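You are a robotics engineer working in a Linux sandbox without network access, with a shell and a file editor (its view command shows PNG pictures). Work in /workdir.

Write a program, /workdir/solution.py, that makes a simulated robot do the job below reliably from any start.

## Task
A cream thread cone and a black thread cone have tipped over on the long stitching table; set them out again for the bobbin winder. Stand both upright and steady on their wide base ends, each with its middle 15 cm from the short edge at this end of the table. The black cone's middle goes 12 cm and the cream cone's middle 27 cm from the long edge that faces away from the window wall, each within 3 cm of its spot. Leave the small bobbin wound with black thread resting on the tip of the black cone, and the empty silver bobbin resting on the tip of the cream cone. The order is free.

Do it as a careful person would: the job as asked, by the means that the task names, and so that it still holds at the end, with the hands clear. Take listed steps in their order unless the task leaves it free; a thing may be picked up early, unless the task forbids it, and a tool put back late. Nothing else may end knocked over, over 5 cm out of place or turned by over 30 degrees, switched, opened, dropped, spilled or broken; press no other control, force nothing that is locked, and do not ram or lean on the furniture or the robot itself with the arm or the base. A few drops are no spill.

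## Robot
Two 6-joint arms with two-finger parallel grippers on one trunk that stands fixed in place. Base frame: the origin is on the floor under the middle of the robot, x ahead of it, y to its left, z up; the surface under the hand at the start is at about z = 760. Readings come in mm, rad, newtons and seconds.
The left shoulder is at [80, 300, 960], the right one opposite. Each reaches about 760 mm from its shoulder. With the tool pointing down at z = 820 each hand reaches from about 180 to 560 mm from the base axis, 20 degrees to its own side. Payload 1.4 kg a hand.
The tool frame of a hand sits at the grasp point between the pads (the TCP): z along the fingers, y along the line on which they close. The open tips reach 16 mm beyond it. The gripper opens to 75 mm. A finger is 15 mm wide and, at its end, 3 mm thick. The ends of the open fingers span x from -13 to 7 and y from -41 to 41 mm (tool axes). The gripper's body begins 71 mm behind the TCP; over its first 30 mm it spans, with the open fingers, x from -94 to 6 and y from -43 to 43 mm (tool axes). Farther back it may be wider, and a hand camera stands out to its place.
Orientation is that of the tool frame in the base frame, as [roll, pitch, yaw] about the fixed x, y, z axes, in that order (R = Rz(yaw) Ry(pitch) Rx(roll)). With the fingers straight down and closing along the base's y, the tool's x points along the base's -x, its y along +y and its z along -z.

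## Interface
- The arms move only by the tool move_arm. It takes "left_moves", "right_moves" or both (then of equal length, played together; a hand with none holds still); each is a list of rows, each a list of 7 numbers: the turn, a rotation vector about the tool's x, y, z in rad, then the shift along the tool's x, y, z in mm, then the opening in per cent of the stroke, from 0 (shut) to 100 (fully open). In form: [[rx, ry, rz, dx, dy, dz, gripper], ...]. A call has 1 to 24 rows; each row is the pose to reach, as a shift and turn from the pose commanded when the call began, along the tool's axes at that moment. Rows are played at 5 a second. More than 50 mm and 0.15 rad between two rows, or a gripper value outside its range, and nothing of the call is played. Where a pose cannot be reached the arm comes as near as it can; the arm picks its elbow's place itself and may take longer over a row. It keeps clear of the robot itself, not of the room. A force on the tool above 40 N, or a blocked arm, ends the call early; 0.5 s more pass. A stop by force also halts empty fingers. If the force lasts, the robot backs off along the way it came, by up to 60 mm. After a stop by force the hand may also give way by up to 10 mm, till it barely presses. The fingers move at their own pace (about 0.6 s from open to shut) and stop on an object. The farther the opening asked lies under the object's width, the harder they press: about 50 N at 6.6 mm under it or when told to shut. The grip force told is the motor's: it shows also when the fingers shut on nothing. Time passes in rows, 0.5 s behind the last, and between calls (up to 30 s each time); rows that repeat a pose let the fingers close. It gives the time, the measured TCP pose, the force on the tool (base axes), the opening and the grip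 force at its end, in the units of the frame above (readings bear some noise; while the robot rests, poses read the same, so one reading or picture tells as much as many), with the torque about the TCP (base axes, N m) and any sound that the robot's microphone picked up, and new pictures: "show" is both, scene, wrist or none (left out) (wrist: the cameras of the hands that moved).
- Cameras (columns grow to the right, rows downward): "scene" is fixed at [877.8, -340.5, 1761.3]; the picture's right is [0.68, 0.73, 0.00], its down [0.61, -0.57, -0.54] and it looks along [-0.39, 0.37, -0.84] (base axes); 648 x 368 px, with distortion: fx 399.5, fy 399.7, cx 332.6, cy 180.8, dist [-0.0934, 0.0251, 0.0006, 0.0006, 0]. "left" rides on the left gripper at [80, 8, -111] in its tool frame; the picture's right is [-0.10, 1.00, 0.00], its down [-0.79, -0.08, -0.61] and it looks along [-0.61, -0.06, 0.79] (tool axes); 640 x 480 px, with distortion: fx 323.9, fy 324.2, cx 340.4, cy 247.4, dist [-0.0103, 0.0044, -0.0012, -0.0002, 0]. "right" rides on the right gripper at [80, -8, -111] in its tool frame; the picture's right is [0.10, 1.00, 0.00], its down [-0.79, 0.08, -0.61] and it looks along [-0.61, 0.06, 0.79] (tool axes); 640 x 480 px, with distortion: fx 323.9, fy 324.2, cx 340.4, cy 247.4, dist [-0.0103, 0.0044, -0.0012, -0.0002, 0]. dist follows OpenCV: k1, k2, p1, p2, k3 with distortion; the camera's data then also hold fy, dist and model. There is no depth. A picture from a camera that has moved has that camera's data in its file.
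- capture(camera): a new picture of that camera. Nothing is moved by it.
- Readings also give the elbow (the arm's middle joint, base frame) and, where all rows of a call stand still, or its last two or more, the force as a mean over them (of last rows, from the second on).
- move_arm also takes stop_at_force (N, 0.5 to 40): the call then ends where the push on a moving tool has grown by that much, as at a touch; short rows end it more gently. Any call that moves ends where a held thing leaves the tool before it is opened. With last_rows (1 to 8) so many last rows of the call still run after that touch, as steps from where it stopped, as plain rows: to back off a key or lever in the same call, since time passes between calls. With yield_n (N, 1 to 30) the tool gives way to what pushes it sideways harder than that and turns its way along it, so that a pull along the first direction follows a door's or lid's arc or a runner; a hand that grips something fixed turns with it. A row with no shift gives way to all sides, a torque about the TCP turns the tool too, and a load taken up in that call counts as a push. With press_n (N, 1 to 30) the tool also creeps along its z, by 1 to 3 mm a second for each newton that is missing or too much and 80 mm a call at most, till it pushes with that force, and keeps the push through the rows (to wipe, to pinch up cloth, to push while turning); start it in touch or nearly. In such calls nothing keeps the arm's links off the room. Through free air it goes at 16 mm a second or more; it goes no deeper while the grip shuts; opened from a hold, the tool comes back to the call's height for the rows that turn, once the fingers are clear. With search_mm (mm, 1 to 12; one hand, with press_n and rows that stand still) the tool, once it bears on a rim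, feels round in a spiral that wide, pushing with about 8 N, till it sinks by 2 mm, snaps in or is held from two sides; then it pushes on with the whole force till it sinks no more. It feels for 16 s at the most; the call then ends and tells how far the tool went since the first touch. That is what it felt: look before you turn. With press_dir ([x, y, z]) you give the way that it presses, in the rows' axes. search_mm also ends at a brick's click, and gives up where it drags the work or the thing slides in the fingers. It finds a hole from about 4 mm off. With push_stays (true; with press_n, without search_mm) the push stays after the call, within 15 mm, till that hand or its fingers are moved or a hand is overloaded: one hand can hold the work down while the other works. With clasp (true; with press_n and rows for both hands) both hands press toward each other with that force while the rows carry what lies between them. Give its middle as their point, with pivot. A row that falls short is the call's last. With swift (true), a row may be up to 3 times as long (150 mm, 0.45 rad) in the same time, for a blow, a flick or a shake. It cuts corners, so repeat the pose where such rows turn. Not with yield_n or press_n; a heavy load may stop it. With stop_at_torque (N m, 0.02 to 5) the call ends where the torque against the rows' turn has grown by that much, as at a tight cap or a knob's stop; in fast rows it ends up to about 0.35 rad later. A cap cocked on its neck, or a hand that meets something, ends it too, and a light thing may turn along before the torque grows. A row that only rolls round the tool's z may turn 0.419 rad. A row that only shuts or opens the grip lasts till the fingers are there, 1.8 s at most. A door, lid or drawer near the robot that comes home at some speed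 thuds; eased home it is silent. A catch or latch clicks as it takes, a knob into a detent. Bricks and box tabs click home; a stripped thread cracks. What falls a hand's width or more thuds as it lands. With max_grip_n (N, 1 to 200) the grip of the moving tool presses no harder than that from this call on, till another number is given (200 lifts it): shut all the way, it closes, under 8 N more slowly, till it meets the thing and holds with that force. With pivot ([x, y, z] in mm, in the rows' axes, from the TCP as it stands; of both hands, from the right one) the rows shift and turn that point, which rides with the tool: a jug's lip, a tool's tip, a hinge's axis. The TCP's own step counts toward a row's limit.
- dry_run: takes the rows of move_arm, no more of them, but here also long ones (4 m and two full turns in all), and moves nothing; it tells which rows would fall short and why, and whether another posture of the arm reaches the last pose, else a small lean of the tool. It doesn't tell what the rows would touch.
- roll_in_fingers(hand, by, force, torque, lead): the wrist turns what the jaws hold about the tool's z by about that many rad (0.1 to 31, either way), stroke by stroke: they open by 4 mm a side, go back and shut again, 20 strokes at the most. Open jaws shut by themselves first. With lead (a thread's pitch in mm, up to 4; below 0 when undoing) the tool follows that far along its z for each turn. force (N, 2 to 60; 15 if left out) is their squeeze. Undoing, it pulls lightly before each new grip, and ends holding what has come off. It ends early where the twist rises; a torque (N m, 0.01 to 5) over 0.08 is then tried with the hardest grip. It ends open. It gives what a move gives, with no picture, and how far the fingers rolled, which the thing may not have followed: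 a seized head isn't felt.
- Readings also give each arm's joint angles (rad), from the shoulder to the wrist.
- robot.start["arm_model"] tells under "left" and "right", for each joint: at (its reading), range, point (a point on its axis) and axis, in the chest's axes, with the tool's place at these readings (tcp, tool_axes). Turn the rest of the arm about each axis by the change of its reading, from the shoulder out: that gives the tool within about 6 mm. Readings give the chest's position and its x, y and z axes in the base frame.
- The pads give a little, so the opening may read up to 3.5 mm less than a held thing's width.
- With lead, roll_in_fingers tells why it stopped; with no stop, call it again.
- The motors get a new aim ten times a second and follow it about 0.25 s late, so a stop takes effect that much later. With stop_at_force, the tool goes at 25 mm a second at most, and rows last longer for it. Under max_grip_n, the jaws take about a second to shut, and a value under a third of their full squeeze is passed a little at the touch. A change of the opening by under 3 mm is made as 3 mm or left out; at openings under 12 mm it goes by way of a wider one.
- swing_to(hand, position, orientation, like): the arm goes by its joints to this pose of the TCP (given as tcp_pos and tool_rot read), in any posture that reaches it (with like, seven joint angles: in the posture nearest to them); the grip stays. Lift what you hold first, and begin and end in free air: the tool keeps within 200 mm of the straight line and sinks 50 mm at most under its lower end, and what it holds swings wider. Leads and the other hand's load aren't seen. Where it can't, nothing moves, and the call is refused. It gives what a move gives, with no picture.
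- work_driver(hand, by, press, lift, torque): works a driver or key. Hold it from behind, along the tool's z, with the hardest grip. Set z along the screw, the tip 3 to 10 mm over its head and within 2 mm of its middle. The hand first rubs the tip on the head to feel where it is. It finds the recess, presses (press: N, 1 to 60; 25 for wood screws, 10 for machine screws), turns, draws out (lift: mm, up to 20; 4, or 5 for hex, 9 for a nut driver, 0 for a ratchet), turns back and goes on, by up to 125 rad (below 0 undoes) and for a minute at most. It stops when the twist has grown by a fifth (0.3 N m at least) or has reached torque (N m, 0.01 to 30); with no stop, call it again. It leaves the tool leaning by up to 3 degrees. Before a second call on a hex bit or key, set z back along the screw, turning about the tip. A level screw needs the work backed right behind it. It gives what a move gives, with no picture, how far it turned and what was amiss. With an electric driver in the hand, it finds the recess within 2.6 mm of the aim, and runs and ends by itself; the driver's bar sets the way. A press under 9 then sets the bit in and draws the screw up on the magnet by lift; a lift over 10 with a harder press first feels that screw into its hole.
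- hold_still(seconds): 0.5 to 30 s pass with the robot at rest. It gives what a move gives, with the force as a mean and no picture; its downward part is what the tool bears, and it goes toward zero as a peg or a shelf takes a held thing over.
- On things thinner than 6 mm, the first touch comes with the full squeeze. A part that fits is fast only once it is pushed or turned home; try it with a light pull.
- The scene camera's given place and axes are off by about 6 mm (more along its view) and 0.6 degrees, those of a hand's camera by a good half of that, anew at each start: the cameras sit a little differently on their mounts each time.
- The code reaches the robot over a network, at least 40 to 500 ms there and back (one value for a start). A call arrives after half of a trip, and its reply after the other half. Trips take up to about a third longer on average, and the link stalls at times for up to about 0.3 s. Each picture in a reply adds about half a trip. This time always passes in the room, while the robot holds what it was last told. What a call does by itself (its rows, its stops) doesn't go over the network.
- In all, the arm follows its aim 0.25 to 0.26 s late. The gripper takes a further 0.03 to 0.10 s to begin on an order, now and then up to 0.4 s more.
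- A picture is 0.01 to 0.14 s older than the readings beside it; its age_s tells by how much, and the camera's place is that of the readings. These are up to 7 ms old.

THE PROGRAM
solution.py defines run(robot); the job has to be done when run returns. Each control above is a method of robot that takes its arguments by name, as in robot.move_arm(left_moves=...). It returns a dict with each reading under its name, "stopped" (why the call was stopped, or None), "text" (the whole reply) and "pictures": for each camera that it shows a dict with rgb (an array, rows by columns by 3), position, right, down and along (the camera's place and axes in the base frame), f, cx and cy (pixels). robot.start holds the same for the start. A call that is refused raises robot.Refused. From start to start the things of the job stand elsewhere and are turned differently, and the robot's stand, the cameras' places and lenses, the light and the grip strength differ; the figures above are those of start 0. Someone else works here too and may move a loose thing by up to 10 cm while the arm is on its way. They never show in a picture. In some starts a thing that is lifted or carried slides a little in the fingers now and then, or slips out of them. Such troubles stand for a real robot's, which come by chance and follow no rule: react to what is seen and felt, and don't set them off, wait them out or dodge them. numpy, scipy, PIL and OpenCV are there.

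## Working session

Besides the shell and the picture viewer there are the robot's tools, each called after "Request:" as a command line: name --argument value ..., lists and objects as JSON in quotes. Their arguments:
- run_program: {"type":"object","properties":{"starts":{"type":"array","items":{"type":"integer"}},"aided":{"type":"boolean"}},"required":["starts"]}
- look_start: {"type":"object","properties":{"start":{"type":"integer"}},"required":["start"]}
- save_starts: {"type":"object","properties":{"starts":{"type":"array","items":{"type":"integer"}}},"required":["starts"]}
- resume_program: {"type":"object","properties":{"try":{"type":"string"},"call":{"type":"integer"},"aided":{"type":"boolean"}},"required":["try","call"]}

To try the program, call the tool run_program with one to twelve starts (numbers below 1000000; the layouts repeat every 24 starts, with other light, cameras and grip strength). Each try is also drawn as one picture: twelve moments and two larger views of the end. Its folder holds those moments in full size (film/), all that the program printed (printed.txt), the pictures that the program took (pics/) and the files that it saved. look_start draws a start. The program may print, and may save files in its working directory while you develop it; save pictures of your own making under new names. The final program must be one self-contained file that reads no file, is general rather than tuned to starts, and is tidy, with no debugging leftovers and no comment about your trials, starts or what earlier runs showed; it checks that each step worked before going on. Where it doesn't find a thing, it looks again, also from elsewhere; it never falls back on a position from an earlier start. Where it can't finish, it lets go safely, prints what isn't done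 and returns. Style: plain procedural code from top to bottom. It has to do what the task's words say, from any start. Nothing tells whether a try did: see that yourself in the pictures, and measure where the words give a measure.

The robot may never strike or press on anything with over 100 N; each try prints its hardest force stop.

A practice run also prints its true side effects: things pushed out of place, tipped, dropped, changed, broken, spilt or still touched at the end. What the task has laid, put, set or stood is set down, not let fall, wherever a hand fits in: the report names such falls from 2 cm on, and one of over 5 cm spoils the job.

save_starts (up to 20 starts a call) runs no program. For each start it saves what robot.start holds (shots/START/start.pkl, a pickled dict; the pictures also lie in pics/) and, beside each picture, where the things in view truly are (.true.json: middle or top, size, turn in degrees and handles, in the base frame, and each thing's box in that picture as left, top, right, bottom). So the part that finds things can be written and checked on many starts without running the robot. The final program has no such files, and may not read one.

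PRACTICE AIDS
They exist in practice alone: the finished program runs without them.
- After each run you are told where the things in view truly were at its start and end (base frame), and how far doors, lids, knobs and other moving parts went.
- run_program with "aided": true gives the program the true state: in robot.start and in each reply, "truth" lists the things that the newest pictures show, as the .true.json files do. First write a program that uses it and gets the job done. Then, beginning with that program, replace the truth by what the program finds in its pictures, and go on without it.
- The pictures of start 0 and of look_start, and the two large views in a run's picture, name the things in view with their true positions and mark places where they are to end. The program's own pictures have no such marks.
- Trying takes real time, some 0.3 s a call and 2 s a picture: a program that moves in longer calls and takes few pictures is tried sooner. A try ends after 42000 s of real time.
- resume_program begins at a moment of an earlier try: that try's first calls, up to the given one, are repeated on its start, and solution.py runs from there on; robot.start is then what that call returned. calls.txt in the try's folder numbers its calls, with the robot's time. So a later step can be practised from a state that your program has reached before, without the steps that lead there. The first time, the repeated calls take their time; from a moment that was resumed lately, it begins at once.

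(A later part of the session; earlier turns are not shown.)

```bash
cd /workdir; ls -la . dev runs; cat dev/p0_head.py; cat dev/p1_motion.py
```

```text
.:
total 56
drwxr-xr-x  7 agent agent  4096 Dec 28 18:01 .
drwxr-xr-x 22 root  root   4096 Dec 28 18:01 ..
drwxr-xr-x  2 agent agent  4096 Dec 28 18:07 dev
drwxr-xr-x  2 agent agent  4096 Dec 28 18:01 pics
drwxr-xr-x 14 agent agent  4096 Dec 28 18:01 runs
drwxr-xr-x 42 agent agent  4096 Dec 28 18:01 shots
-rw-r--r--  1 agent agent 21070 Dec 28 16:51 solution.py
drwxr-xr-x  3 agent agent  4096 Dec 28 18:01 start0

dev:
total 132
drwxr-xr-x 2 agent agent  4096 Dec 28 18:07 .
drwxr-xr-x 7 agent agent  4096 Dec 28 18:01 ..
-rw-r--r-- 1 agent agent  3345 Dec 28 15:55 base0.py
-rw-r--r-- 1 agent agent 19573 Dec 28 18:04 conefits.pkl
-rw-r--r-- 1 agent agent  1019 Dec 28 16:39 dbg.py
-rw-r--r-- 1 agent agent   689 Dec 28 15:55 e1.py
-rw-r--r-- 1 agent agent  2052 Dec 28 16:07 e2.py
-rw-r--r-- 1 agent agent  1126 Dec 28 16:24 e3.py
-rw-r--r-- 1 agent agent  5234 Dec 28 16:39 e4.py
-rw-r--r-- 1 agent agent   694 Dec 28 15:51 kin0.py
-rw-r--r-- 1 agent agent   948 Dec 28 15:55 mont.py
-rw-r--r-- 1 agent agent  2035 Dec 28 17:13 off.py
-rw-r--r-- 1 agent agent  1485 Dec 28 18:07 p0_head.py
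-rw-r--r-- 1 agent agent 13319 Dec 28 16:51 p1_motion.py
-rw-r--r-- 1 agent agent 13932 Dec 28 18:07 p2_vision.py
-rw-r--r-- 1 agent agent  4385 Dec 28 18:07 p3_find.py
-rw-r--r-- 1 agent agent   555 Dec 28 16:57 show.py
-rw-r--r-- 1 agent agent   801 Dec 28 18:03 t1.py
-rw-r--r-- 1 agent agent  1762 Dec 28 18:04 t2.py
-rw-r--r-- 1 agent agent   992 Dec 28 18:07 t3.py
-rw-r--r-- 1 agent agent   751 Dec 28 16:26 v0.py

runs:
total 56
drwxr-xr-x 14 agent agent 4096 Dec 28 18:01 .
drwxr-xr-x  7 agent agent 4096 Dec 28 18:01 ..
drwxr-xr-x  2 agent agent 4096 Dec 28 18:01 003_start0
drwxr-xr-x  2 agent agent 4096 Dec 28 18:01 004_start0
drwxr-xr-x  2 agent agent 4096 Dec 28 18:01 005_start3
drwxr-xr-x  2 agent agent 4096 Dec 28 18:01 006_start12
drwxr-xr-x  2 agent agent 4096 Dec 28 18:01 006_start3
drwxr-xr-x  2 agent agent 4096 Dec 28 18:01 007_start3
drwxr-xr-x  2 agent agent 4096 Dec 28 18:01 008_start11
drwxr-xr-x  2 agent agent 4096 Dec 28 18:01 008_start13
drwxr-xr-x  2 agent agent 4096 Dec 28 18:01 008_start27
drwxr-xr-x  2 agent agent 4096 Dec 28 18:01 008_start35
drwxr-xr-x  2 agent agent 4096 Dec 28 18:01 008_start37
drwxr-xr-x  2 agent agent 4096 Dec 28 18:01 008_start51
"""Stand two tipped thread cones on their spots and rest a bobbin on the tip of each.

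Lengths are in mm and angles in rad, in the robot's base frame unless said otherwise.
"""
from types import SimpleNamespace

import cv2
import numpy as np
from scipy import ndimage
from scipy.spatial.distance import cdist
from scipy.spatial.transform import Rotation

UP = np.array([0.0, 0.0, 1.0])
TABLE_Z = 760.0
TABLE_WIDTH = 600.0

# Places on the table: distance from the short edge, distance from the long edge away from the window.
SPOTS = {"black": (150.0, 120.0), "cream": (150.0, 270.0)}
RAIL_POST = (100.0, 557.0)
RAIL_HEIGHT = 450.0
BOBBIN_OF = {"black": "wound", "cream": "empty"}

# Outlines of the round things: (height above the middle, radius), from the foot to the top.
CONE = np.array([(-62.5, 32.7), (-57.5, 32.2), (45.5, 22.2), (51.5, 10.8), (62.5, 10.8)])
BOBBINS = {
    "wound": np.array([(-5.5, 11.9), (-4.3, 11.9), (-4.3, 10.5), (4.3, 10.5), (4.3, 11.9), (5.5, 11.9)]),
    "empty": np.array([(-6.0, 12.9), (-4.8, 12.9), (-4.8, 4.0), (4.8, 4.0), (4.8, 12.9), (6.0, 12.9)]),
}
LYING_TILT = np.radians(96.0)
LYING_HEIGHT = 27.0

SIDE = {"left": 1.0, "right": -1.0}
STROKE = 75.0
JOINT_LOW = np.array([-1.6, -0.9, 0.42, -1.48, -1.3, -1.98])
JOINT_HIGH = np.array([1.6, 2.0, 2.85, 1.48, 1.3, 1.98])
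JOINT_FRICTION = np.array([0.004, 0.011, 0.009, 0.005, 0.007, 0.005])


class Setback(Exception):
    """A step did not work; the robot has to look again before it goes on."""


# ---------------------------------------------------------------- geometry of the arms

def unit(v):
    return v / np.maximum(np.linalg.norm(v, axis=-1, keepdims=True), 1e-9)


def turn(axis, angle):
    """The rotation about the x, y or z axis."""
    i, j = {"x": (1, 2), "y": (2, 0), "z": (0, 1)}[axis]
    matrix = np.eye(3)
    matrix[i, i] = matrix[j, j] = np.cos(angle)
    matrix[j, i] = np.sin(angle)
    matrix[i, j] = -matrix[j, i]
    return matrix


def tool_axes(heading, lean):
    """Fingers down, their tips leaning towards the heading; the jaws close along a level line."""
    return turn("z", heading) @ turn("y", np.pi - lean)


def arm_foot(hand):
    return np.array([60.0, 300.0 * SIDE[hand], 960.0])


def bearing(hand, place):
    return np.arctan2(place[1] - arm_foot(hand)[1], place[0] - arm_foot(hand)[0])


def arm_points(hand, q):
    """Shoulder, elbow, end of the forearm, wrist motor and TCP, and the tool's axes, at these joint angles."""
    swing = turn("z", q[0])
    pitch = swing @ turn("y", q[1] + q[2] + q[3])
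    axes = pitch @ turn("x", q[4]) @ turn("z", q[5])
    shoulder = arm_foot(hand) + swing @ [20.0, 0.0, 0.0]
    elbow = shoulder + swing @ turn("y", q[1]) @ [0.0, 0.0, 264.0]
    forearm = elbow + swing @ turn("y", q[1] + q[2]) @ [-60.0, 0.0, 245.0]
    wrist = forearm + pitch @ [0.0, 0.0, 74.0]
    return shoulder, elbow, forearm, wrist + pitch @ [-55.0, 0.0, 0.0], wrist + axes @ [44.0, 0.0, 166.3], axes


def pose_at(hand, q):
    return arm_points(hand, q)[-2:]


def joints_for(hand, place, axes):
    """Joint angles for a pose of the tool; a pose that is too far gives the stretched arm."""
    wrist = place - axes @ [44.0, 0.0, 166.3] - arm_foot(hand)
    swing = np.arctan2(wrist[1], wrist[0])
    rest = turn("z", -swing) @ axes
    pitch = np.arctan2(rest[0, 2], rest[2, 2]) % (2 * np.pi)
    out = np.hypot(wrist[0], wrist[1]) - 20.0 - 74.0 * np.sin(pitch)
    up = wrist[2] - 74.0 * np.cos(pitch)
    upper, fore = 264.0, np.hypot(60.0, 245.0)
    bend = np.arccos(np.clip((out ** 2 + up ** 2 - upper ** 2 - fore ** 2) / (2 * upper * fore), -1, 1))
    shoulder = np.arctan2(out, up) - np.arctan2(fore * np.sin(bend), upper + fore * np.cos(bend))
    elbow = bend + np.arctan2(60.0, 245.0)
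    return np.array([swing, shoulder, elbow, pitch - shoulder - elbow,
                     -np.arcsin(np.clip(rest[1, 2], -1, 1)), np.arctan2(rest[1, 0], rest[1, 1])])


def in_range(q, spare=0.0):
    return bool(np.all(q >= JOINT_LOW + spare) and np.all(q <= JOINT_HIGH - spare))


# ---------------------------------------------------------------- clearance; every body is a set of balls (x, y, z, r)

FINGER_BALLS = np.array([(4, 1.5, 13, 3), (-6, 1.5, 13, 3), (1, 3, -4, 6), (-14, 3, -4, 6), (-4, 8, -27, 11),
                         (-28, 8, -29, 11), (-9, 14, -54, 16), (-44, 14, -58, 16), (-78, 14, -64, 16)])
HAND_BALLS = np.array([(-20, 22, -86, 27), (-20, -22, -86, 27), (-68, 22, -86, 27), (-68, -22, -86, 27),
                       (-44, 0, -125, 34), (-44, 0, -166, 36), (10, 0, -111, 12), (45, 0, -111, 14),
                       (84, 0, -114, 23)])


def balls(centres, radius):
    centres = np.atleast_2d(centres)
    return np.column_stack([centres, np.broadcast_to(radius, len(centres))])


def thing_balls(thing):
    if thing.shape is CONE:
        return balls(thing.centre + np.outer([-50, -25, 5, 32, 53], thing.axis), [34, 30, 27, 24, 13])
    return balls(thing.centre, 13.5)


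def hand_balls(place, axes, opening):
    finger = FINGER_BALLS + [0, opening / 2, 0, 0]
    parts = np.vstack([finger, finger * [1, -1, 1, 1], HAND_BALLS])
    return balls(place + parts[:, :3] @ axes.T, parts[:, 3])


def arm_balls(hand, q, opening):
    shoulder, elbow, forearm, motor, place, axes = arm_points(hand, q)
    links = np.vstack([np.linspace(shoulder, elbow, 6), np.linspace(elbow, forearm, 8)[1:], motor])
    return np.vstack([hand_balls(place, axes, opening), balls(links, 42.0)])


def gap(some, others):
    if len(others) == 0:
        return np.inf
    return (cdist(some[:, :3], others[:, :3]) - some[:, 3:] - others[:, 3]).min()


def placed(thing, place, axes):
    """A thing given in the tool's frame, as it lies in the base frame."""
    return SimpleNamespace(shape=thing.shape, centre=place + axes @ thing.centre, axis=axes @ thing.axis)


def in_tool(thing, place, axes):
    return placed(thing, -axes.T @ place, axes.T)


def lowest(thing):
    slope = np.hypot(thing.axis[0], thing.axis[1])
    return thing.centre[2] + np.min(thing.shape[:, 0] * thing.axis[2] - thing.shape[:, 1] * slope)


def on_table(job, along, across, height=0.0):
    return job.corner + np.stack(np.broadcast_arrays(along, across, height), -1) @ job.table_axes


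def table_margin(job, places):
    """How far inside the table's edges these places lie."""
    along, across, _ = np.moveaxis((places - job.corner) @ job.table_axes.T, -1, 0)
    return np.minimum(along, np.minimum(across, TABLE_WIDTH - across))


def obstacles(job, hand, but=()):
    """All that this arm has to keep off: the other arm, the clutter and the things of the job."""
    other = "left" if hand == "right" else "right"
    parts = [arm_balls(other, joints_for(other, *job.aim[other]), job.opening[other]), job.clutter]
    return np.vstack(parts + [thing_balls(t) for t in [*job.cones.values(), *job.bobbins]
                              if not any(t is b for b in but)])


def clearance(job, hand, q, opening, around, load=None):
    """The least distance of the arm and its load from the rail, the table and the balls around."""
    body = arm_balls(hand, q, opening)
    fingers, links = 2 * len(FINGER_BALLS), 2 * len(FINGER_BALLS) + len(HAND_BALLS)
    over_table = np.min(body[fingers:, 2] - body[fingers:, 3]) - TABLE_Z
    if load is not None:
        around_load = gap(thing_balls(placed(load, *pose_at(hand, q))), np.vstack([around, job.rail]))
        over_table = min(over_table, around_load)
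    return min(over_table, gap(body, around), gap(body[:links], job.rail), gap(body[links:], job.rail) - 22.0)


def room_at(job, hand, place, axes, opening, around, load=None, rises=(0.0,)):
    """The least clearance at a pose and at some heights above it; -inf where the arm does not reach."""
    postures = [joints_for(hand, place + rise * UP, axes) for rise in rises]
    if not all(in_range(q, 0.04) for q in postures):
        return -np.inf
    return min(clearance(job, hand, q, opening, around, load) for q in postures)


# ---------------------------------------------------------------- moving

def read_pose(job, hand):
    return (np.array(job.reply[hand + "_tcp_pos"]),
            Rotation.from_euler("xyz", job.reply[hand + "_tool_rot"]).as_matrix())


def take_new_aim(job, hand):
    """After a call that ended early the commanded pose is unknown: command the present one afresh."""
    place, axes = read_pose(job, hand)
    job.aim[hand] = (place, axes)
    try:
        job.reply = job.robot.swing_to(hand=hand, position=place.tolist(), orientation=job.reply[hand + "_tool_rot"])
    except job.robot.Refused:
        job.reply = job.robot.hold_still(seconds=0.5)


def follow(job, hand, poses, pace=30.0, **options):
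    """Move the tool through these poses, by at most pace mm a row."""
    steps = [job.aim[hand]]
    for place, axes in poses:
        start, start_axes = steps[-1]
        spin = Rotation.from_matrix(start_axes.T @ axes).as_rotvec()
        count = int(max(np.linalg.norm(place - start) / pace, np.linalg.norm(spin) / 0.13)) + 1
        steps += [(start + (place - start) * share, start_axes @ Rotation.from_rotvec(spin * share).as_matrix())
                  for share in np.arange(1, count + 1) / count]
    for first in range(1, len(steps), 24):
        start, start_axes = job.aim[hand]
        part = steps[first:first + 24]
        rows = [np.r_[Rotation.from_matrix(start_axes.T @ axes).as_rotvec(), start_axes.T @ (place - start),
                      100.0 * job.opening[hand] / STROKE].tolist() for place, axes in part]
        job.reply = job.robot.move_arm(**{hand + "_moves": rows}, **options)
        job.aim[hand] = part[-1]
        if job.reply["stopped"] or "out of reach" in job.reply["text"]:
            reason = job.reply["stopped"] or "out of reach"
            take_new_aim(job, hand)
            raise Setback(f"the {hand} arm stopped: {reason}")


def against_friction(hand, q_from, q_to, lead=JOINT_FRICTION):
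    """The command that brings the sticky joints from one posture right up to another."""
    return pose_at(hand, q_to + lead * np.clip((q_to - q_from) / 0.003, -1, 1))


def glide(job, hand, place, axes, pace=12.0, within=None):
    """A straight move; with `within` it is corrected till the reading is that near."""
    goal = joints_for(hand, place, axes)
    if not in_range(goal, -0.035):
        raise Setback(f"the {hand} arm does not reach")
    q = joints_for(hand, *read_pose(job, hand))
    follow(job, hand, [against_friction(hand, q, goal)], pace)
    for _ in range(4):
        if within is None or np.linalg.norm(read_pose(job, hand)[0] - place) < within:
            break
        q = joints_for(hand, *read_pose(job, hand))
        strain = (joints_for(hand, *job.aim[hand]) - q) * np.sign(goal - q)
        lead = np.clip(strain, 0.4 * JOINT_FRICTION, 2.0 * JOINT_FRICTION)
        follow(job, hand, [against_friction(hand, q, goal, lead)], pace)


def height_over_table(job, hand, q):
    place, axes = pose_at(hand, q)
    body = hand_balls(place, axes, job.opening[hand])
    low = np.min(body[:, 2] - body[:, 3])
    if job.load[hand] is not None:
        low = min(low, lowest(placed(job.load[hand], place, axes)))
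    return low - TABLE_Z


def route(job, hand, start, goal, around):
    """Postures from start to goal that keep clear, no higher over the table than is needed."""
    def room(q):
        return clearance(job, hand, q, job.opening[hand], around, job.load[hand])

    def at_height(q, height):
        for _ in range(3):
            radius = np.linalg.norm((pose_at(hand, q)[0] - arm_foot(hand))[:2])
            q = q - np.array([0, 1, 0, 0, 0, 0]) * (height - height_over_table(job, hand, q)) / radius
        return q

    def between(a, b):
        length = np.linalg.norm(pose_at(hand, a)[0] - pose_at(hand, b)[0])
        return list(np.linspace(a, b, int(max(length / 24.0, np.abs(a - b).max() / 0.11)) + 2)[1:])

    wanted = min(22.0, room(start) - 2.0, room(goal) - 2.0)
    ends = [height_over_table(job, hand, q) for q in (start, goal)]
    drawn_in = (start + goal) / 2 + [0, -0.4, 0.4, 0, 0, 0]
    tried = []
    for vias in ([start, goal], [start, np.clip(drawn_in, JOINT_LOW, JOINT_HIGH), goal]):
        line = [start] + [q for a, b in zip(vias, vias[1:]) for q in between(a, b)]
        for level in (0.0, 45.0, 85.0, 120.0, 160.0, 200.0):
            heights = np.maximum(np.linspace(*ends, len(line)), level)
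            middle = [at_height(q, height) for q, height in zip(line, heights)]
            path = between(start, middle[0])[:-1] + middle + between(middle[-1], goal)
            least = min(room(q) if in_range(q, -0.05) else -np.inf for q in path)
            if least >= wanted:
                return path
            tried.append((least, path))
    least, path = max(tried, key=lambda entry: entry[0])
    if least < min(wanted, 6.0) - 2.0:
        raise Setback(f"no clear way for the {hand} arm")
    return path


def travel(job, hand, place, axes, but=()):
    """Bring the tool to a pose in free air, round or over what is in the way."""
    goal = joints_for(hand, place, axes)
    if not in_range(goal):
        raise Setback(f"the {hand} arm does not reach")
    start = np.clip(joints_for(hand, *job.aim[hand]), JOINT_LOW - 0.04, JOINT_HIGH + 0.04)
    path = route(job, hand, start, goal, obstacles(job, hand, but))
    last = against_friction(hand, path[max(len(path) - 4, 0)], goal)
    follow(job, hand, [pose_at(hand, q) for q in path[:-1]] + [last], pace=40.0)


def set_fingers(job, hand, opening, **options):
    job.opening[hand] = opening
    follow(job, hand, [job.aim[hand]] * 2, **options)


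def relax(job, hand):
    """Command the pose that the tool has, so that it neither presses nor springs when it lets go."""
    follow(job, hand, [read_pose(job, hand)])


def touch_down(job, hand, place, axes):
    """Lower the tool to a pose and a little beyond; the soft arm stays behind where it touches."""
    for depth in (7.0, 14.0, 22.0):
        glide(job, hand, place - depth * UP, axes, pace=6.0)
        if read_pose(job, hand)[0][2] > place[2] - depth + 3.5:
            return
    raise Setback("nothing was there to bear on")


def rise(job, hand, height):
    """Go straight up, as far towards this height as the arm reaches."""
    place, axes = read_pose(job, hand)
    while height > 5.0 and not in_range(joints_for(hand, place + height * UP, axes), -0.03):
        height -= 5.0
    glide(job, hand, place + height * UP, axes)


def park(job, hand):
    """Draw the arm back out of the scene camera's view of the table."""
    place = np.array([250.0, 300.0 * SIDE[hand], 940.0])
    place[1] = max(place[1], job.rail[0, 1] + 140.0)
    if np.linalg.norm(job.aim[hand][0] - place) > 20.0:
        travel(job, hand, place, tool_axes(bearing(hand, place), 0.0))
```

```bash
cd /workdir; cat dev/p2_vision.py; cat dev/p3_find.py
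```

```text
# ---------------------------------------------------------------- pictures

FINGER_CORNERS = np.array([(7, 0, 16), (7, 3, 16), (-9, 0, 16), (-17, 0, 0), (7, 0, -71), (7, 30, -52), (7, 30, -71),
                           (-94, 0, -66), (-94, 30, -66)])
BODY_CORNERS = np.array([(x, y, z) for x in (7, -94) for y in (-48, 48) for z in (-62, -101)])
FINGER_TIP = np.array([6.0, 2.2, 16.0])
EDGE_BINS = 12


def project(view, points):
    """Pixel columns and rows of points; those behind the camera land far outside the picture."""
    seen = (points - view.position) @ view.axes.T
    depth = np.maximum(seen[..., 2], 1e-3)
    x, y = np.clip(seen[..., 0] / depth, -3, 3), np.clip(seen[..., 1] / depth, -3, 3)
    k1, k2, p1, p2, k3 = view.dist
    r2 = np.minimum(x * x + y * y, 2.0)
    radial = 1 + r2 * (k1 + r2 * (k2 + r2 * k3))
    bent = np.stack([x * radial + 2 * p1 * x * y + p2 * (r2 + 2 * x * x),
                     y * radial + 2 * p2 * x * y + p1 * (r2 + 2 * y * y)], -1)
    return view.middle + view.focal * bent


def pixels_per_mm(view, points):
    return view.focal[0] / np.maximum((points - view.position) @ view.axes[2], 1.0)


def in_picture(view, pixels, border=2):
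    return np.all((pixels >= border) & (pixels < np.array(view.rgb.shape[1::-1]) - 1 - border), axis=-1)


def sample(image, pixels):
    """Values of an image between its pixels."""
    if image.ndim == 3:
        return np.stack([sample(image[..., k], pixels) for k in range(image.shape[2])], -1)
    return ndimage.map_coordinates(image, [pixels[..., 1], pixels[..., 0]], output=float, order=1, mode="nearest")


def cover(view, bodies):
    """Mark the parts of a picture that these balls hide."""
    for ball in bodies:
        sight = ball[:3] - view.position
        if sight @ view.axes[2] > ball[3]:
            across = unit(np.cross(sight, view.axes[1]))
            angles = np.linspace(0, 2 * np.pi, 16, endpoint=False)[:, None]
            rim = ball[:3] + ball[3] * (np.cos(angles) * across + np.sin(angles) * np.cross(unit(sight), across))
            cv2.fillConvexPoly(view.hidden, np.round(project(view, rim)).astype(np.int32), 1)


def sharp_edges(rgb):
    """The gradient at sharp edges, in units of the picture's grain; soft shadows are left out."""
    def gradient(sigma):
        smooth = cv2.GaussianBlur(rgb.astype(np.float32), (0, 0), sigma)
        return np.stack([cv2.Scharr(smooth, -1, 1, 0), cv2.Scharr(smooth, -1, 0, 1)], -1) / 32.0

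    def brightness_and_tint(g):
        return np.stack([g.mean(2), (g[:, :, 1] - g[:, :, 2]) / 2, (g[:, :, 1] - g[:, :, 0]) / 2], 2)

    fine, coarse = brightness_and_tint(gradient(0.8)), brightness_and_tint(gradient(2.6))
    size = np.linalg.norm(fine, axis=-1) + 1e-6
    sharp = np.clip(size - np.sum(fine * coarse, -1) / size, 0, size)
    bright = rgb.mean(2) > 0.6 * np.percentile(rgb, 90)
    grain = 0.6 + 1.5 * np.median(size[bright], axis=0)
    edges = fine * (sharp / size / grain)[..., None]
    best = np.argmax(sharp / grain, axis=2)[..., None, None]
    return np.take_along_axis(edges, best, 2)[:, :, 0]


def make_view(picture):
    rgb = np.asarray(picture["rgb"])
    return SimpleNamespace(
        rgb=rgb, edges=sharp_edges(rgb), hidden=np.zeros(rgb.shape[:2], np.uint8), hand=None,
        position=np.array(picture["position"], float), dist=picture.get("dist", np.zeros(5)),
        axes=np.array([picture["right"], picture["down"], picture["along"]], float),
        focal=np.array([picture["f"], picture.get("fy", picture["f"])]),
        middle=np.array([picture["cx"], picture["cy"]]))


def look(job, camera):
    """A new picture, in which what the robot and the rail hide is marked."""
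    view = make_view(job.robot.capture(camera=camera)["pictures"][camera])
    for hand in SIDE:
        place, axes = read_pose(job, hand)
        opening = job.reply[hand + "_opening"]
        if hand == camera:
            view.hand, view.position = place, view.position + axes @ job.mount[hand]
            finger = FINGER_CORNERS + [0, opening / 2, 0]
            for corners in (finger, finger * [1, -1, 1], BODY_CORNERS):
                pixels = np.round(project(view, place + corners @ axes.T)).astype(np.int32)
                cv2.fillConvexPoly(view.hidden, cv2.convexHull(pixels), 1)
        else:
            cover(view, arm_balls(hand, joints_for(hand, place, axes), opening))
    cover(view, job.rail - [0, 0, 0, 8])
    view.hidden = cv2.dilate(view.hidden, np.ones((5, 5), np.uint8))
    return view


# ---------------------------------------------------------------- fitting round things to the edges in a picture

def outline(view, thing):
    """Points on the visible rims and sides of a round thing, and the direction of the edge at each."""
    heights, radii = thing.shape.T
    spacing = radii.max() / 6.5
    sight = view.position - thing.centre
    towards = unit(sight - (sight @ thing.axis) * thing.axis)
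    frame = np.array([towards, np.cross(thing.axis, towards), thing.axis])
    eye = frame @ sight
    face_out, face_up = np.r_[0, np.diff(heights), 0], np.r_[-1, -np.diff(radii), 1]
    points, tangents = [], []
    for k, (height, radius) in enumerate(thing.shape):
        angles = np.linspace(0, 2 * np.pi, int(2 * np.pi * np.sqrt(radius * radii.max()) / spacing), endpoint=False)
        facing = [face_out[j] * (eye[0] * np.cos(angles) - radius) + face_up[j] * (eye[2] - height) > 0
                  for j in (k, k + 1)]
        convex = face_out[k] * face_up[k + 1] > face_up[k] * face_out[k + 1]
        angles = angles[facing[0] | facing[1] if convex else facing[0] & facing[1]]
        points.append(np.column_stack([radius * np.cos(angles), radius * np.sin(angles), 0 * angles + height]))
        tangents.append(np.column_stack([-np.sin(angles), np.cos(angles), 0 * angles]))
        if face_out[k + 1] > 2 * spacing:
            graze = (radius - face_up[k + 1] * (eye[2] - height) / face_out[k + 1]) / max(eye[0], 1e-6)
            for side in (-1, 1) if abs(graze) < 1 else ():
                ends = np.column_stack([np.outer(radii[k:k + 2], [graze, side * np.sqrt(1 - graze ** 2)]),
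                                        heights[k:k + 2]])
                line = np.linspace(*ends, int(1.5 * face_out[k + 1] / spacing) + 2)[1:-1]
                points.append(line)
                tangents.append(np.tile(unit(ends[1] - ends[0]), (len(line), 1)))
    points, tangents = np.vstack(points), np.vstack(tangents)
    cuts = np.linspace(heights[0], heights[-1], 20)[1:-1]
    cut_heights, cut_radii = np.r_[heights, cuts], np.r_[radii, np.interp(cuts, heights, radii)]
    rays = eye - points
    share = (cut_heights - points[:, 2:]) / (rays[:, 2:] + 1e-9)
    off_axis = np.hypot(points[:, :1] + share * rays[:, :1], points[:, 1:2] + share * rays[:, 1:2])
    free = ~np.any((share > 1e-6) & (share < 1) & (off_axis < cut_radii - 0.15), axis=1)
    return thing.centre + points[free] @ frame, tangents[free] @ frame


def outline_in_picture(view, thing):
    points, tangents = outline(view, thing)
    pixels = project(view, points)
    along = unit(project(view, points + 0.2 * tangents) - pixels)
    return points, pixels, along[:, ::-1] * [1, -1]


def edge_match(edges, normals):
    """From 0 to 1: how clearly there is an edge across these normals."""
    size = np.linalg.norm(edges, axis=-1) + 1e-6
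    return size ** 2 / (1 + size ** 2) * (np.sum(edges * normals, -1) / size) ** 8


def refine(view, start, guess, loose):
    """Shift and tilt a thing till its outline lies on the picture's edges, and score the match.

    loose tells how far it may be from the guess: shifts along and turns about x, y and z.
    """
    change = np.r_[start.centre - guess.centre, np.cross(guess.axis, start.axis)]
    thing = start
    first_reach = np.clip(0.13 * guess.shape[:, 1].max() * pixels_per_mm(view, guess.centre), 2.0, 8.0)
    for reach in np.geomspace(first_reach, 1.3, 7):
        points, pixels, normals = outline_in_picture(view, thing)
        shown = in_picture(view, pixels) & (sample(view.hidden, pixels) == 0)
        if shown.sum() < 12:
            return SimpleNamespace(shape=guess.shape, centre=guess.centre, axis=guess.axis, score=0.0, merit=-1.0)
        points, pixels, normals = points[shown], pixels[shown], normals[shown]
        offsets = np.arange(-np.ceil(2 * reach), np.ceil(2 * reach) + 1)
        edges = sample(view.edges, pixels[:, None] + offsets[:, None] * normals[:, None])
        across = np.abs(np.sum(edges * normals[:, None], -1))
        before, peak, after = across[:, :-2], across[:, 1:-1], across[:, 2:]
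        places = offsets[1:-1] + 0.5 * (after - before) / np.maximum(2 * peak - before - after, 1e-6)
        match = edge_match(edges, normals[:, None])[:, 1:-1] * (peak >= before) * (peak > after)
        match *= np.exp(-0.5 * (places / reach) ** 2)
        best = np.arange(len(points)), match.argmax(1)
        miss, weight = np.where(match[best] > 0, places[best], 0.0), match[best]
        moves = np.array([np.broadcast_to(e, points.shape) for e in np.eye(3)]
                         + [np.cross(e, points - thing.centre) for e in np.eye(3)])
        slopes = 1e3 * np.sum((project(view, points + 1e-3 * moves) - pixels) * normals, -1).T
        stiffness = 3.0 / np.square(loose)
        change = change + np.linalg.solve(slopes.T @ (weight[:, None] * slopes) + np.diag(stiffness),
                                          slopes.T @ (weight * miss) - stiffness * change)
        score = weight.sum() / max(shown.sum(), 0.75 * len(shown))
        thing = SimpleNamespace(shape=guess.shape, centre=guess.centre + change[:3],
                                axis=Rotation.from_rotvec(change[3:]).apply(guess.axis),
                                score=score, merit=score - 0.01 * np.sum(np.square(change / loose)))
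    return thing


def fit(view, guess, loose, restarts=14):
    """Refine from the guess, then again from jolted copies of the best fit, which escape a false hold."""
    best = refine(view, guess, guess, loose)
    size = guess.shape[:, 1].max()
    for jolt in np.random.default_rng(0).normal(size=(restarts, 7)):
        sight = unit(best.centre - view.position)
        centre = best.centre + 0.07 * size * jolt[:3] + sight * jolt[3] * min(loose[2], 12.0)
        axis = Rotation.from_rotvec(jolt[4:] * np.minimum(loose[3:], 0.05)).apply(unit(best.axis + 0.3 * guess.axis))
        again = refine(view, SimpleNamespace(shape=guess.shape, centre=centre, axis=axis), guess, loose)
        best = max(best, again, key=lambda thing: thing.merit)
    return best


def edge_maps(view, reach):
    """For each direction, how near each pixel is to such an edge; the picture gets a blank frame."""
    angles = np.arange(EDGE_BINS) * np.pi / EDGE_BINS
    disc = cv2.getStructuringElement(cv2.MORPH_ELLIPSE, (2 * reach + 1, 2 * reach + 1))
    maps = [edge_match(view.edges, np.float32([np.cos(a), np.sin(a)])) * (view.hidden == 0) for a in angles]
    maps = np.array([cv2.GaussianBlur(cv2.dilate(m, disc), (0, 0), 0.6 * reach) for m in maps])
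    return np.pad(maps - 0.8 * maps.mean(0), ((0, 0), (1, 1), (1, 1)))


def search(view, shape, centres, axes, step, count=6):
    """The best fits of a shape among all these centres (step mm apart) and axes, the best first."""
    centres = centres[in_picture(view, project(view, centres), -30)
                      & ((centres - view.position) @ view.axes[2] > 70.0)]
    if len(centres) == 0:
        return []
    cell = max(40.0, 0.17 * np.linalg.norm(centres - view.position, axis=1).min())
    _, cell_of = np.unique(np.floor(centres / cell), axis=0, return_inverse=True)
    maps, scores, best_axes = {}, np.full(len(centres), -1.0), np.zeros((len(centres), 3))
    for index in range(cell_of.max() + 1):
        members = np.flatnonzero(cell_of.ravel() == index)
        middle = centres[members].mean(0)
        reach = int(np.clip(round(0.55 * step * pixels_per_mm(view, middle)), 1, 5))
        if reach not in maps:
            maps[reach] = edge_maps(view, reach)
        shifts = project(view, centres[members]) - project(view, middle)
        for axis in axes:
            _, pixels, normals = outline_in_picture(view, SimpleNamespace(shape=shape, centre=middle, axis=axis))
            bins = np.round(np.arctan2(normals[:, 1], normals[:, 0]) * EDGE_BINS / np.pi).astype(int) % EDGE_BINS
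            columns = np.clip(pixels[:, 0] + shifts[:, :1] + 1.5, 0, view.rgb.shape[1] + 1).astype(int)
            rows = np.clip(pixels[:, 1] + shifts[:, 1:] + 1.5, 0, view.rgb.shape[0] + 1).astype(int)
            score = maps[reach][bins, rows, columns].mean(1)
            better = score > scores[members]
            scores[members[better]], best_axes[members[better]] = score[better], axis
    found = []
    while len(found) < count and scores.max() > 0.05:
        best = scores.argmax()
        guess = SimpleNamespace(shape=shape, centre=centres[best], axis=best_axes[best])
        found.append(fit(view, guess, looseness(view, guess.centre)))
        scores[np.linalg.norm(centres - centres[best], axis=1) < 0.6 * shape[:, 1].max()] = -1.0
    return sorted(found, key=lambda thing: -thing.merit)


def looseness(view, centre):
    """How far a thing that rests at a known height may seem shifted and turned; a hand's camera is less sure."""
    if view.hand is None:
        return np.array([15.0, 15.0, 1.5, 0.015, 0.015, 0.2])
    return np.array([15.0, 15.0, 4.0 + 0.03 * np.linalg.norm(centre - view.hand), 0.05, 0.05, 0.2])


def grid_round(centre, radius, step):
    line = np.arange(-(radius // step), radius // step + 1) * step
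    x, y = (v.ravel() for v in np.meshgrid(line, line))
    return (centre + np.column_stack([x, y, 0 * x]))[np.hypot(x, y) <= radius]


def lying_axis(heading):
    """The axis of a lying cone whose base lies towards the heading, as seen from its tip."""
    return turn("z", heading) @ turn("y", -LYING_TILT) @ UP


# ---------------------------------------------------------------- what the pictures show

def brightness_at(view, points):
    """Brightness at these points; NaN where the picture does not show them."""
    pixels = project(view, points)
    shown = in_picture(view, pixels) & (sample(view.hidden, pixels) == 0)
    return np.where(shown, sample(view.rgb.mean(2), pixels), np.nan)


def table_in(view):
    """The corner where the near short edge meets the long edge away from the window, and the table's axes."""
    def step_up(points, inward, span):
        inner, outer = (brightness_at(view, points + sign * span * inward) for sign in (1, -1))
        return np.nan_to_num((inner - outer) / (inner + outer + 60.0))

    origin = np.array([0.0, 450.0, TABLE_Z])
    along, across = np.arange(80.0, 800.0, 4.0), np.arange(0.0, 1200.0, 4.0)
    grid = np.stack(np.broadcast_arrays(along[:, None], across, 0.0), -1)
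    width = int(TABLE_WIDTH / 4.0)
    best = (0.0, None, None)
    for angle in np.radians(np.arange(-15.0, 15.1, 1.5)):
        axes = np.diag([1.0, -1.0, 1.0]) @ turn("z", angle)
        points = origin + grid @ axes
        end, side = (np.tanh(5 * step_up(points, axes[k], 8.0)) for k in (0, 1))
        end = np.cumsum(end, 1)
        side = np.cumsum(side[::-1], 0)[::-1]
        score = (end[:, width:] - end[:, :-width] + side[:, :-width] - side[:, width:])[:len(along) // 2]
        if score.max() > best[0]:
            best = (score.max(), points[np.unravel_index(score.argmax(), score.shape)], axes)
    score, corner, axes = best
    if score < 120.0:
        return None
    for reach in (14.0, 6.0):
        offsets, equations, misses = np.arange(-reach, reach + 0.1, 0.5), [], []
        for k, length in ((0, TABLE_WIDTH), (1, 380.0)):
            for run_along in np.arange(15.0, length - 10.0, 6.0):
                rise_in = step_up(corner + run_along * axes[1 - k] + offsets[:, None] * axes[k], axes[k], 2.5)
                if rise_in.max() > 0.1 and 0 < rise_in.argmax() < len(offsets) - 1:
                    equations.append([1 - k, k, run_along * (2 * k - 1)])
                    misses.append(offsets[rise_in.argmax()])
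        equations, misses = np.array(equations), np.array(misses)
        if len(misses) < 30 or equations[:, :2].sum(0).min() < 10:
            return None
        weights = np.ones(len(misses))
        for _ in range(6):
            shift = np.linalg.lstsq(equations * weights[:, None], misses * weights, rcond=None)[0]
            weights = 1 / np.hypot(1, (equations @ shift - misses) / 1.5)
        corner, axes = corner + shift[:2] @ axes[:2], axes @ turn("z", shift[2])
    return corner, axes


def colourfulness(colours):
    return (colours.max(-1) - colours.min(-1)) / (colours.max(-1) + 25.0)


def thread_colour(view, cone):
    """'black' or 'cream' by the look of the wound thread; None for any other colour."""
    towards = unit(np.cross(cone.axis, np.cross(view.position - cone.centre, cone.axis)))
    angles = np.linspace(-np.pi, np.pi, 24, endpoint=False)[:, None]
    outward = np.cos(angles) * towards + np.sin(angles) * np.cross(cone.axis, towards)
    points = []
    for (low, wide), (high, narrow), rings in ((CONE[1], CONE[2], 6), (CONE[2], CONE[3], 1)):
        normals = unit((high - low) * outward + (wide - narrow) * cone.axis)
        for share in (np.arange(rings) + 0.4) / rings:
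            ring = cone.centre + (low + share * (high - low)) * cone.axis + (wide + share * (narrow - wide)) * outward
            points += list(ring[np.sum(unit(view.position - ring) * normals, 1) > 0.25])
    pixels = project(view, np.reshape(points, (-1, 3)))
    colours = sample(view.rgb, pixels[in_picture(view, pixels) & (sample(view.hidden, pixels) == 0)])
    if len(colours) < 8:
        return None
    table = np.percentile(view.rgb.mean(2), 92)
    cone.dbg = np.array([*np.percentile(colours.mean(1), [15, 50, 85]) / table, np.median(colourfulness(colours))])
    if np.median(colourfulness(colours)) > 0.33:
        return None
    return "black" if np.percentile(colours.mean(1), 15) < 0.3 * table else "cream"


def table_grid(job, height, step):
    """Places on the part of the table that the arms can work on."""
    along, across = np.meshgrid(np.arange(8.0, 580.0, step), np.arange(8.0, TABLE_WIDTH - 8.0, step))
    return on_table(job, along.ravel(), across.ravel(), height)
```

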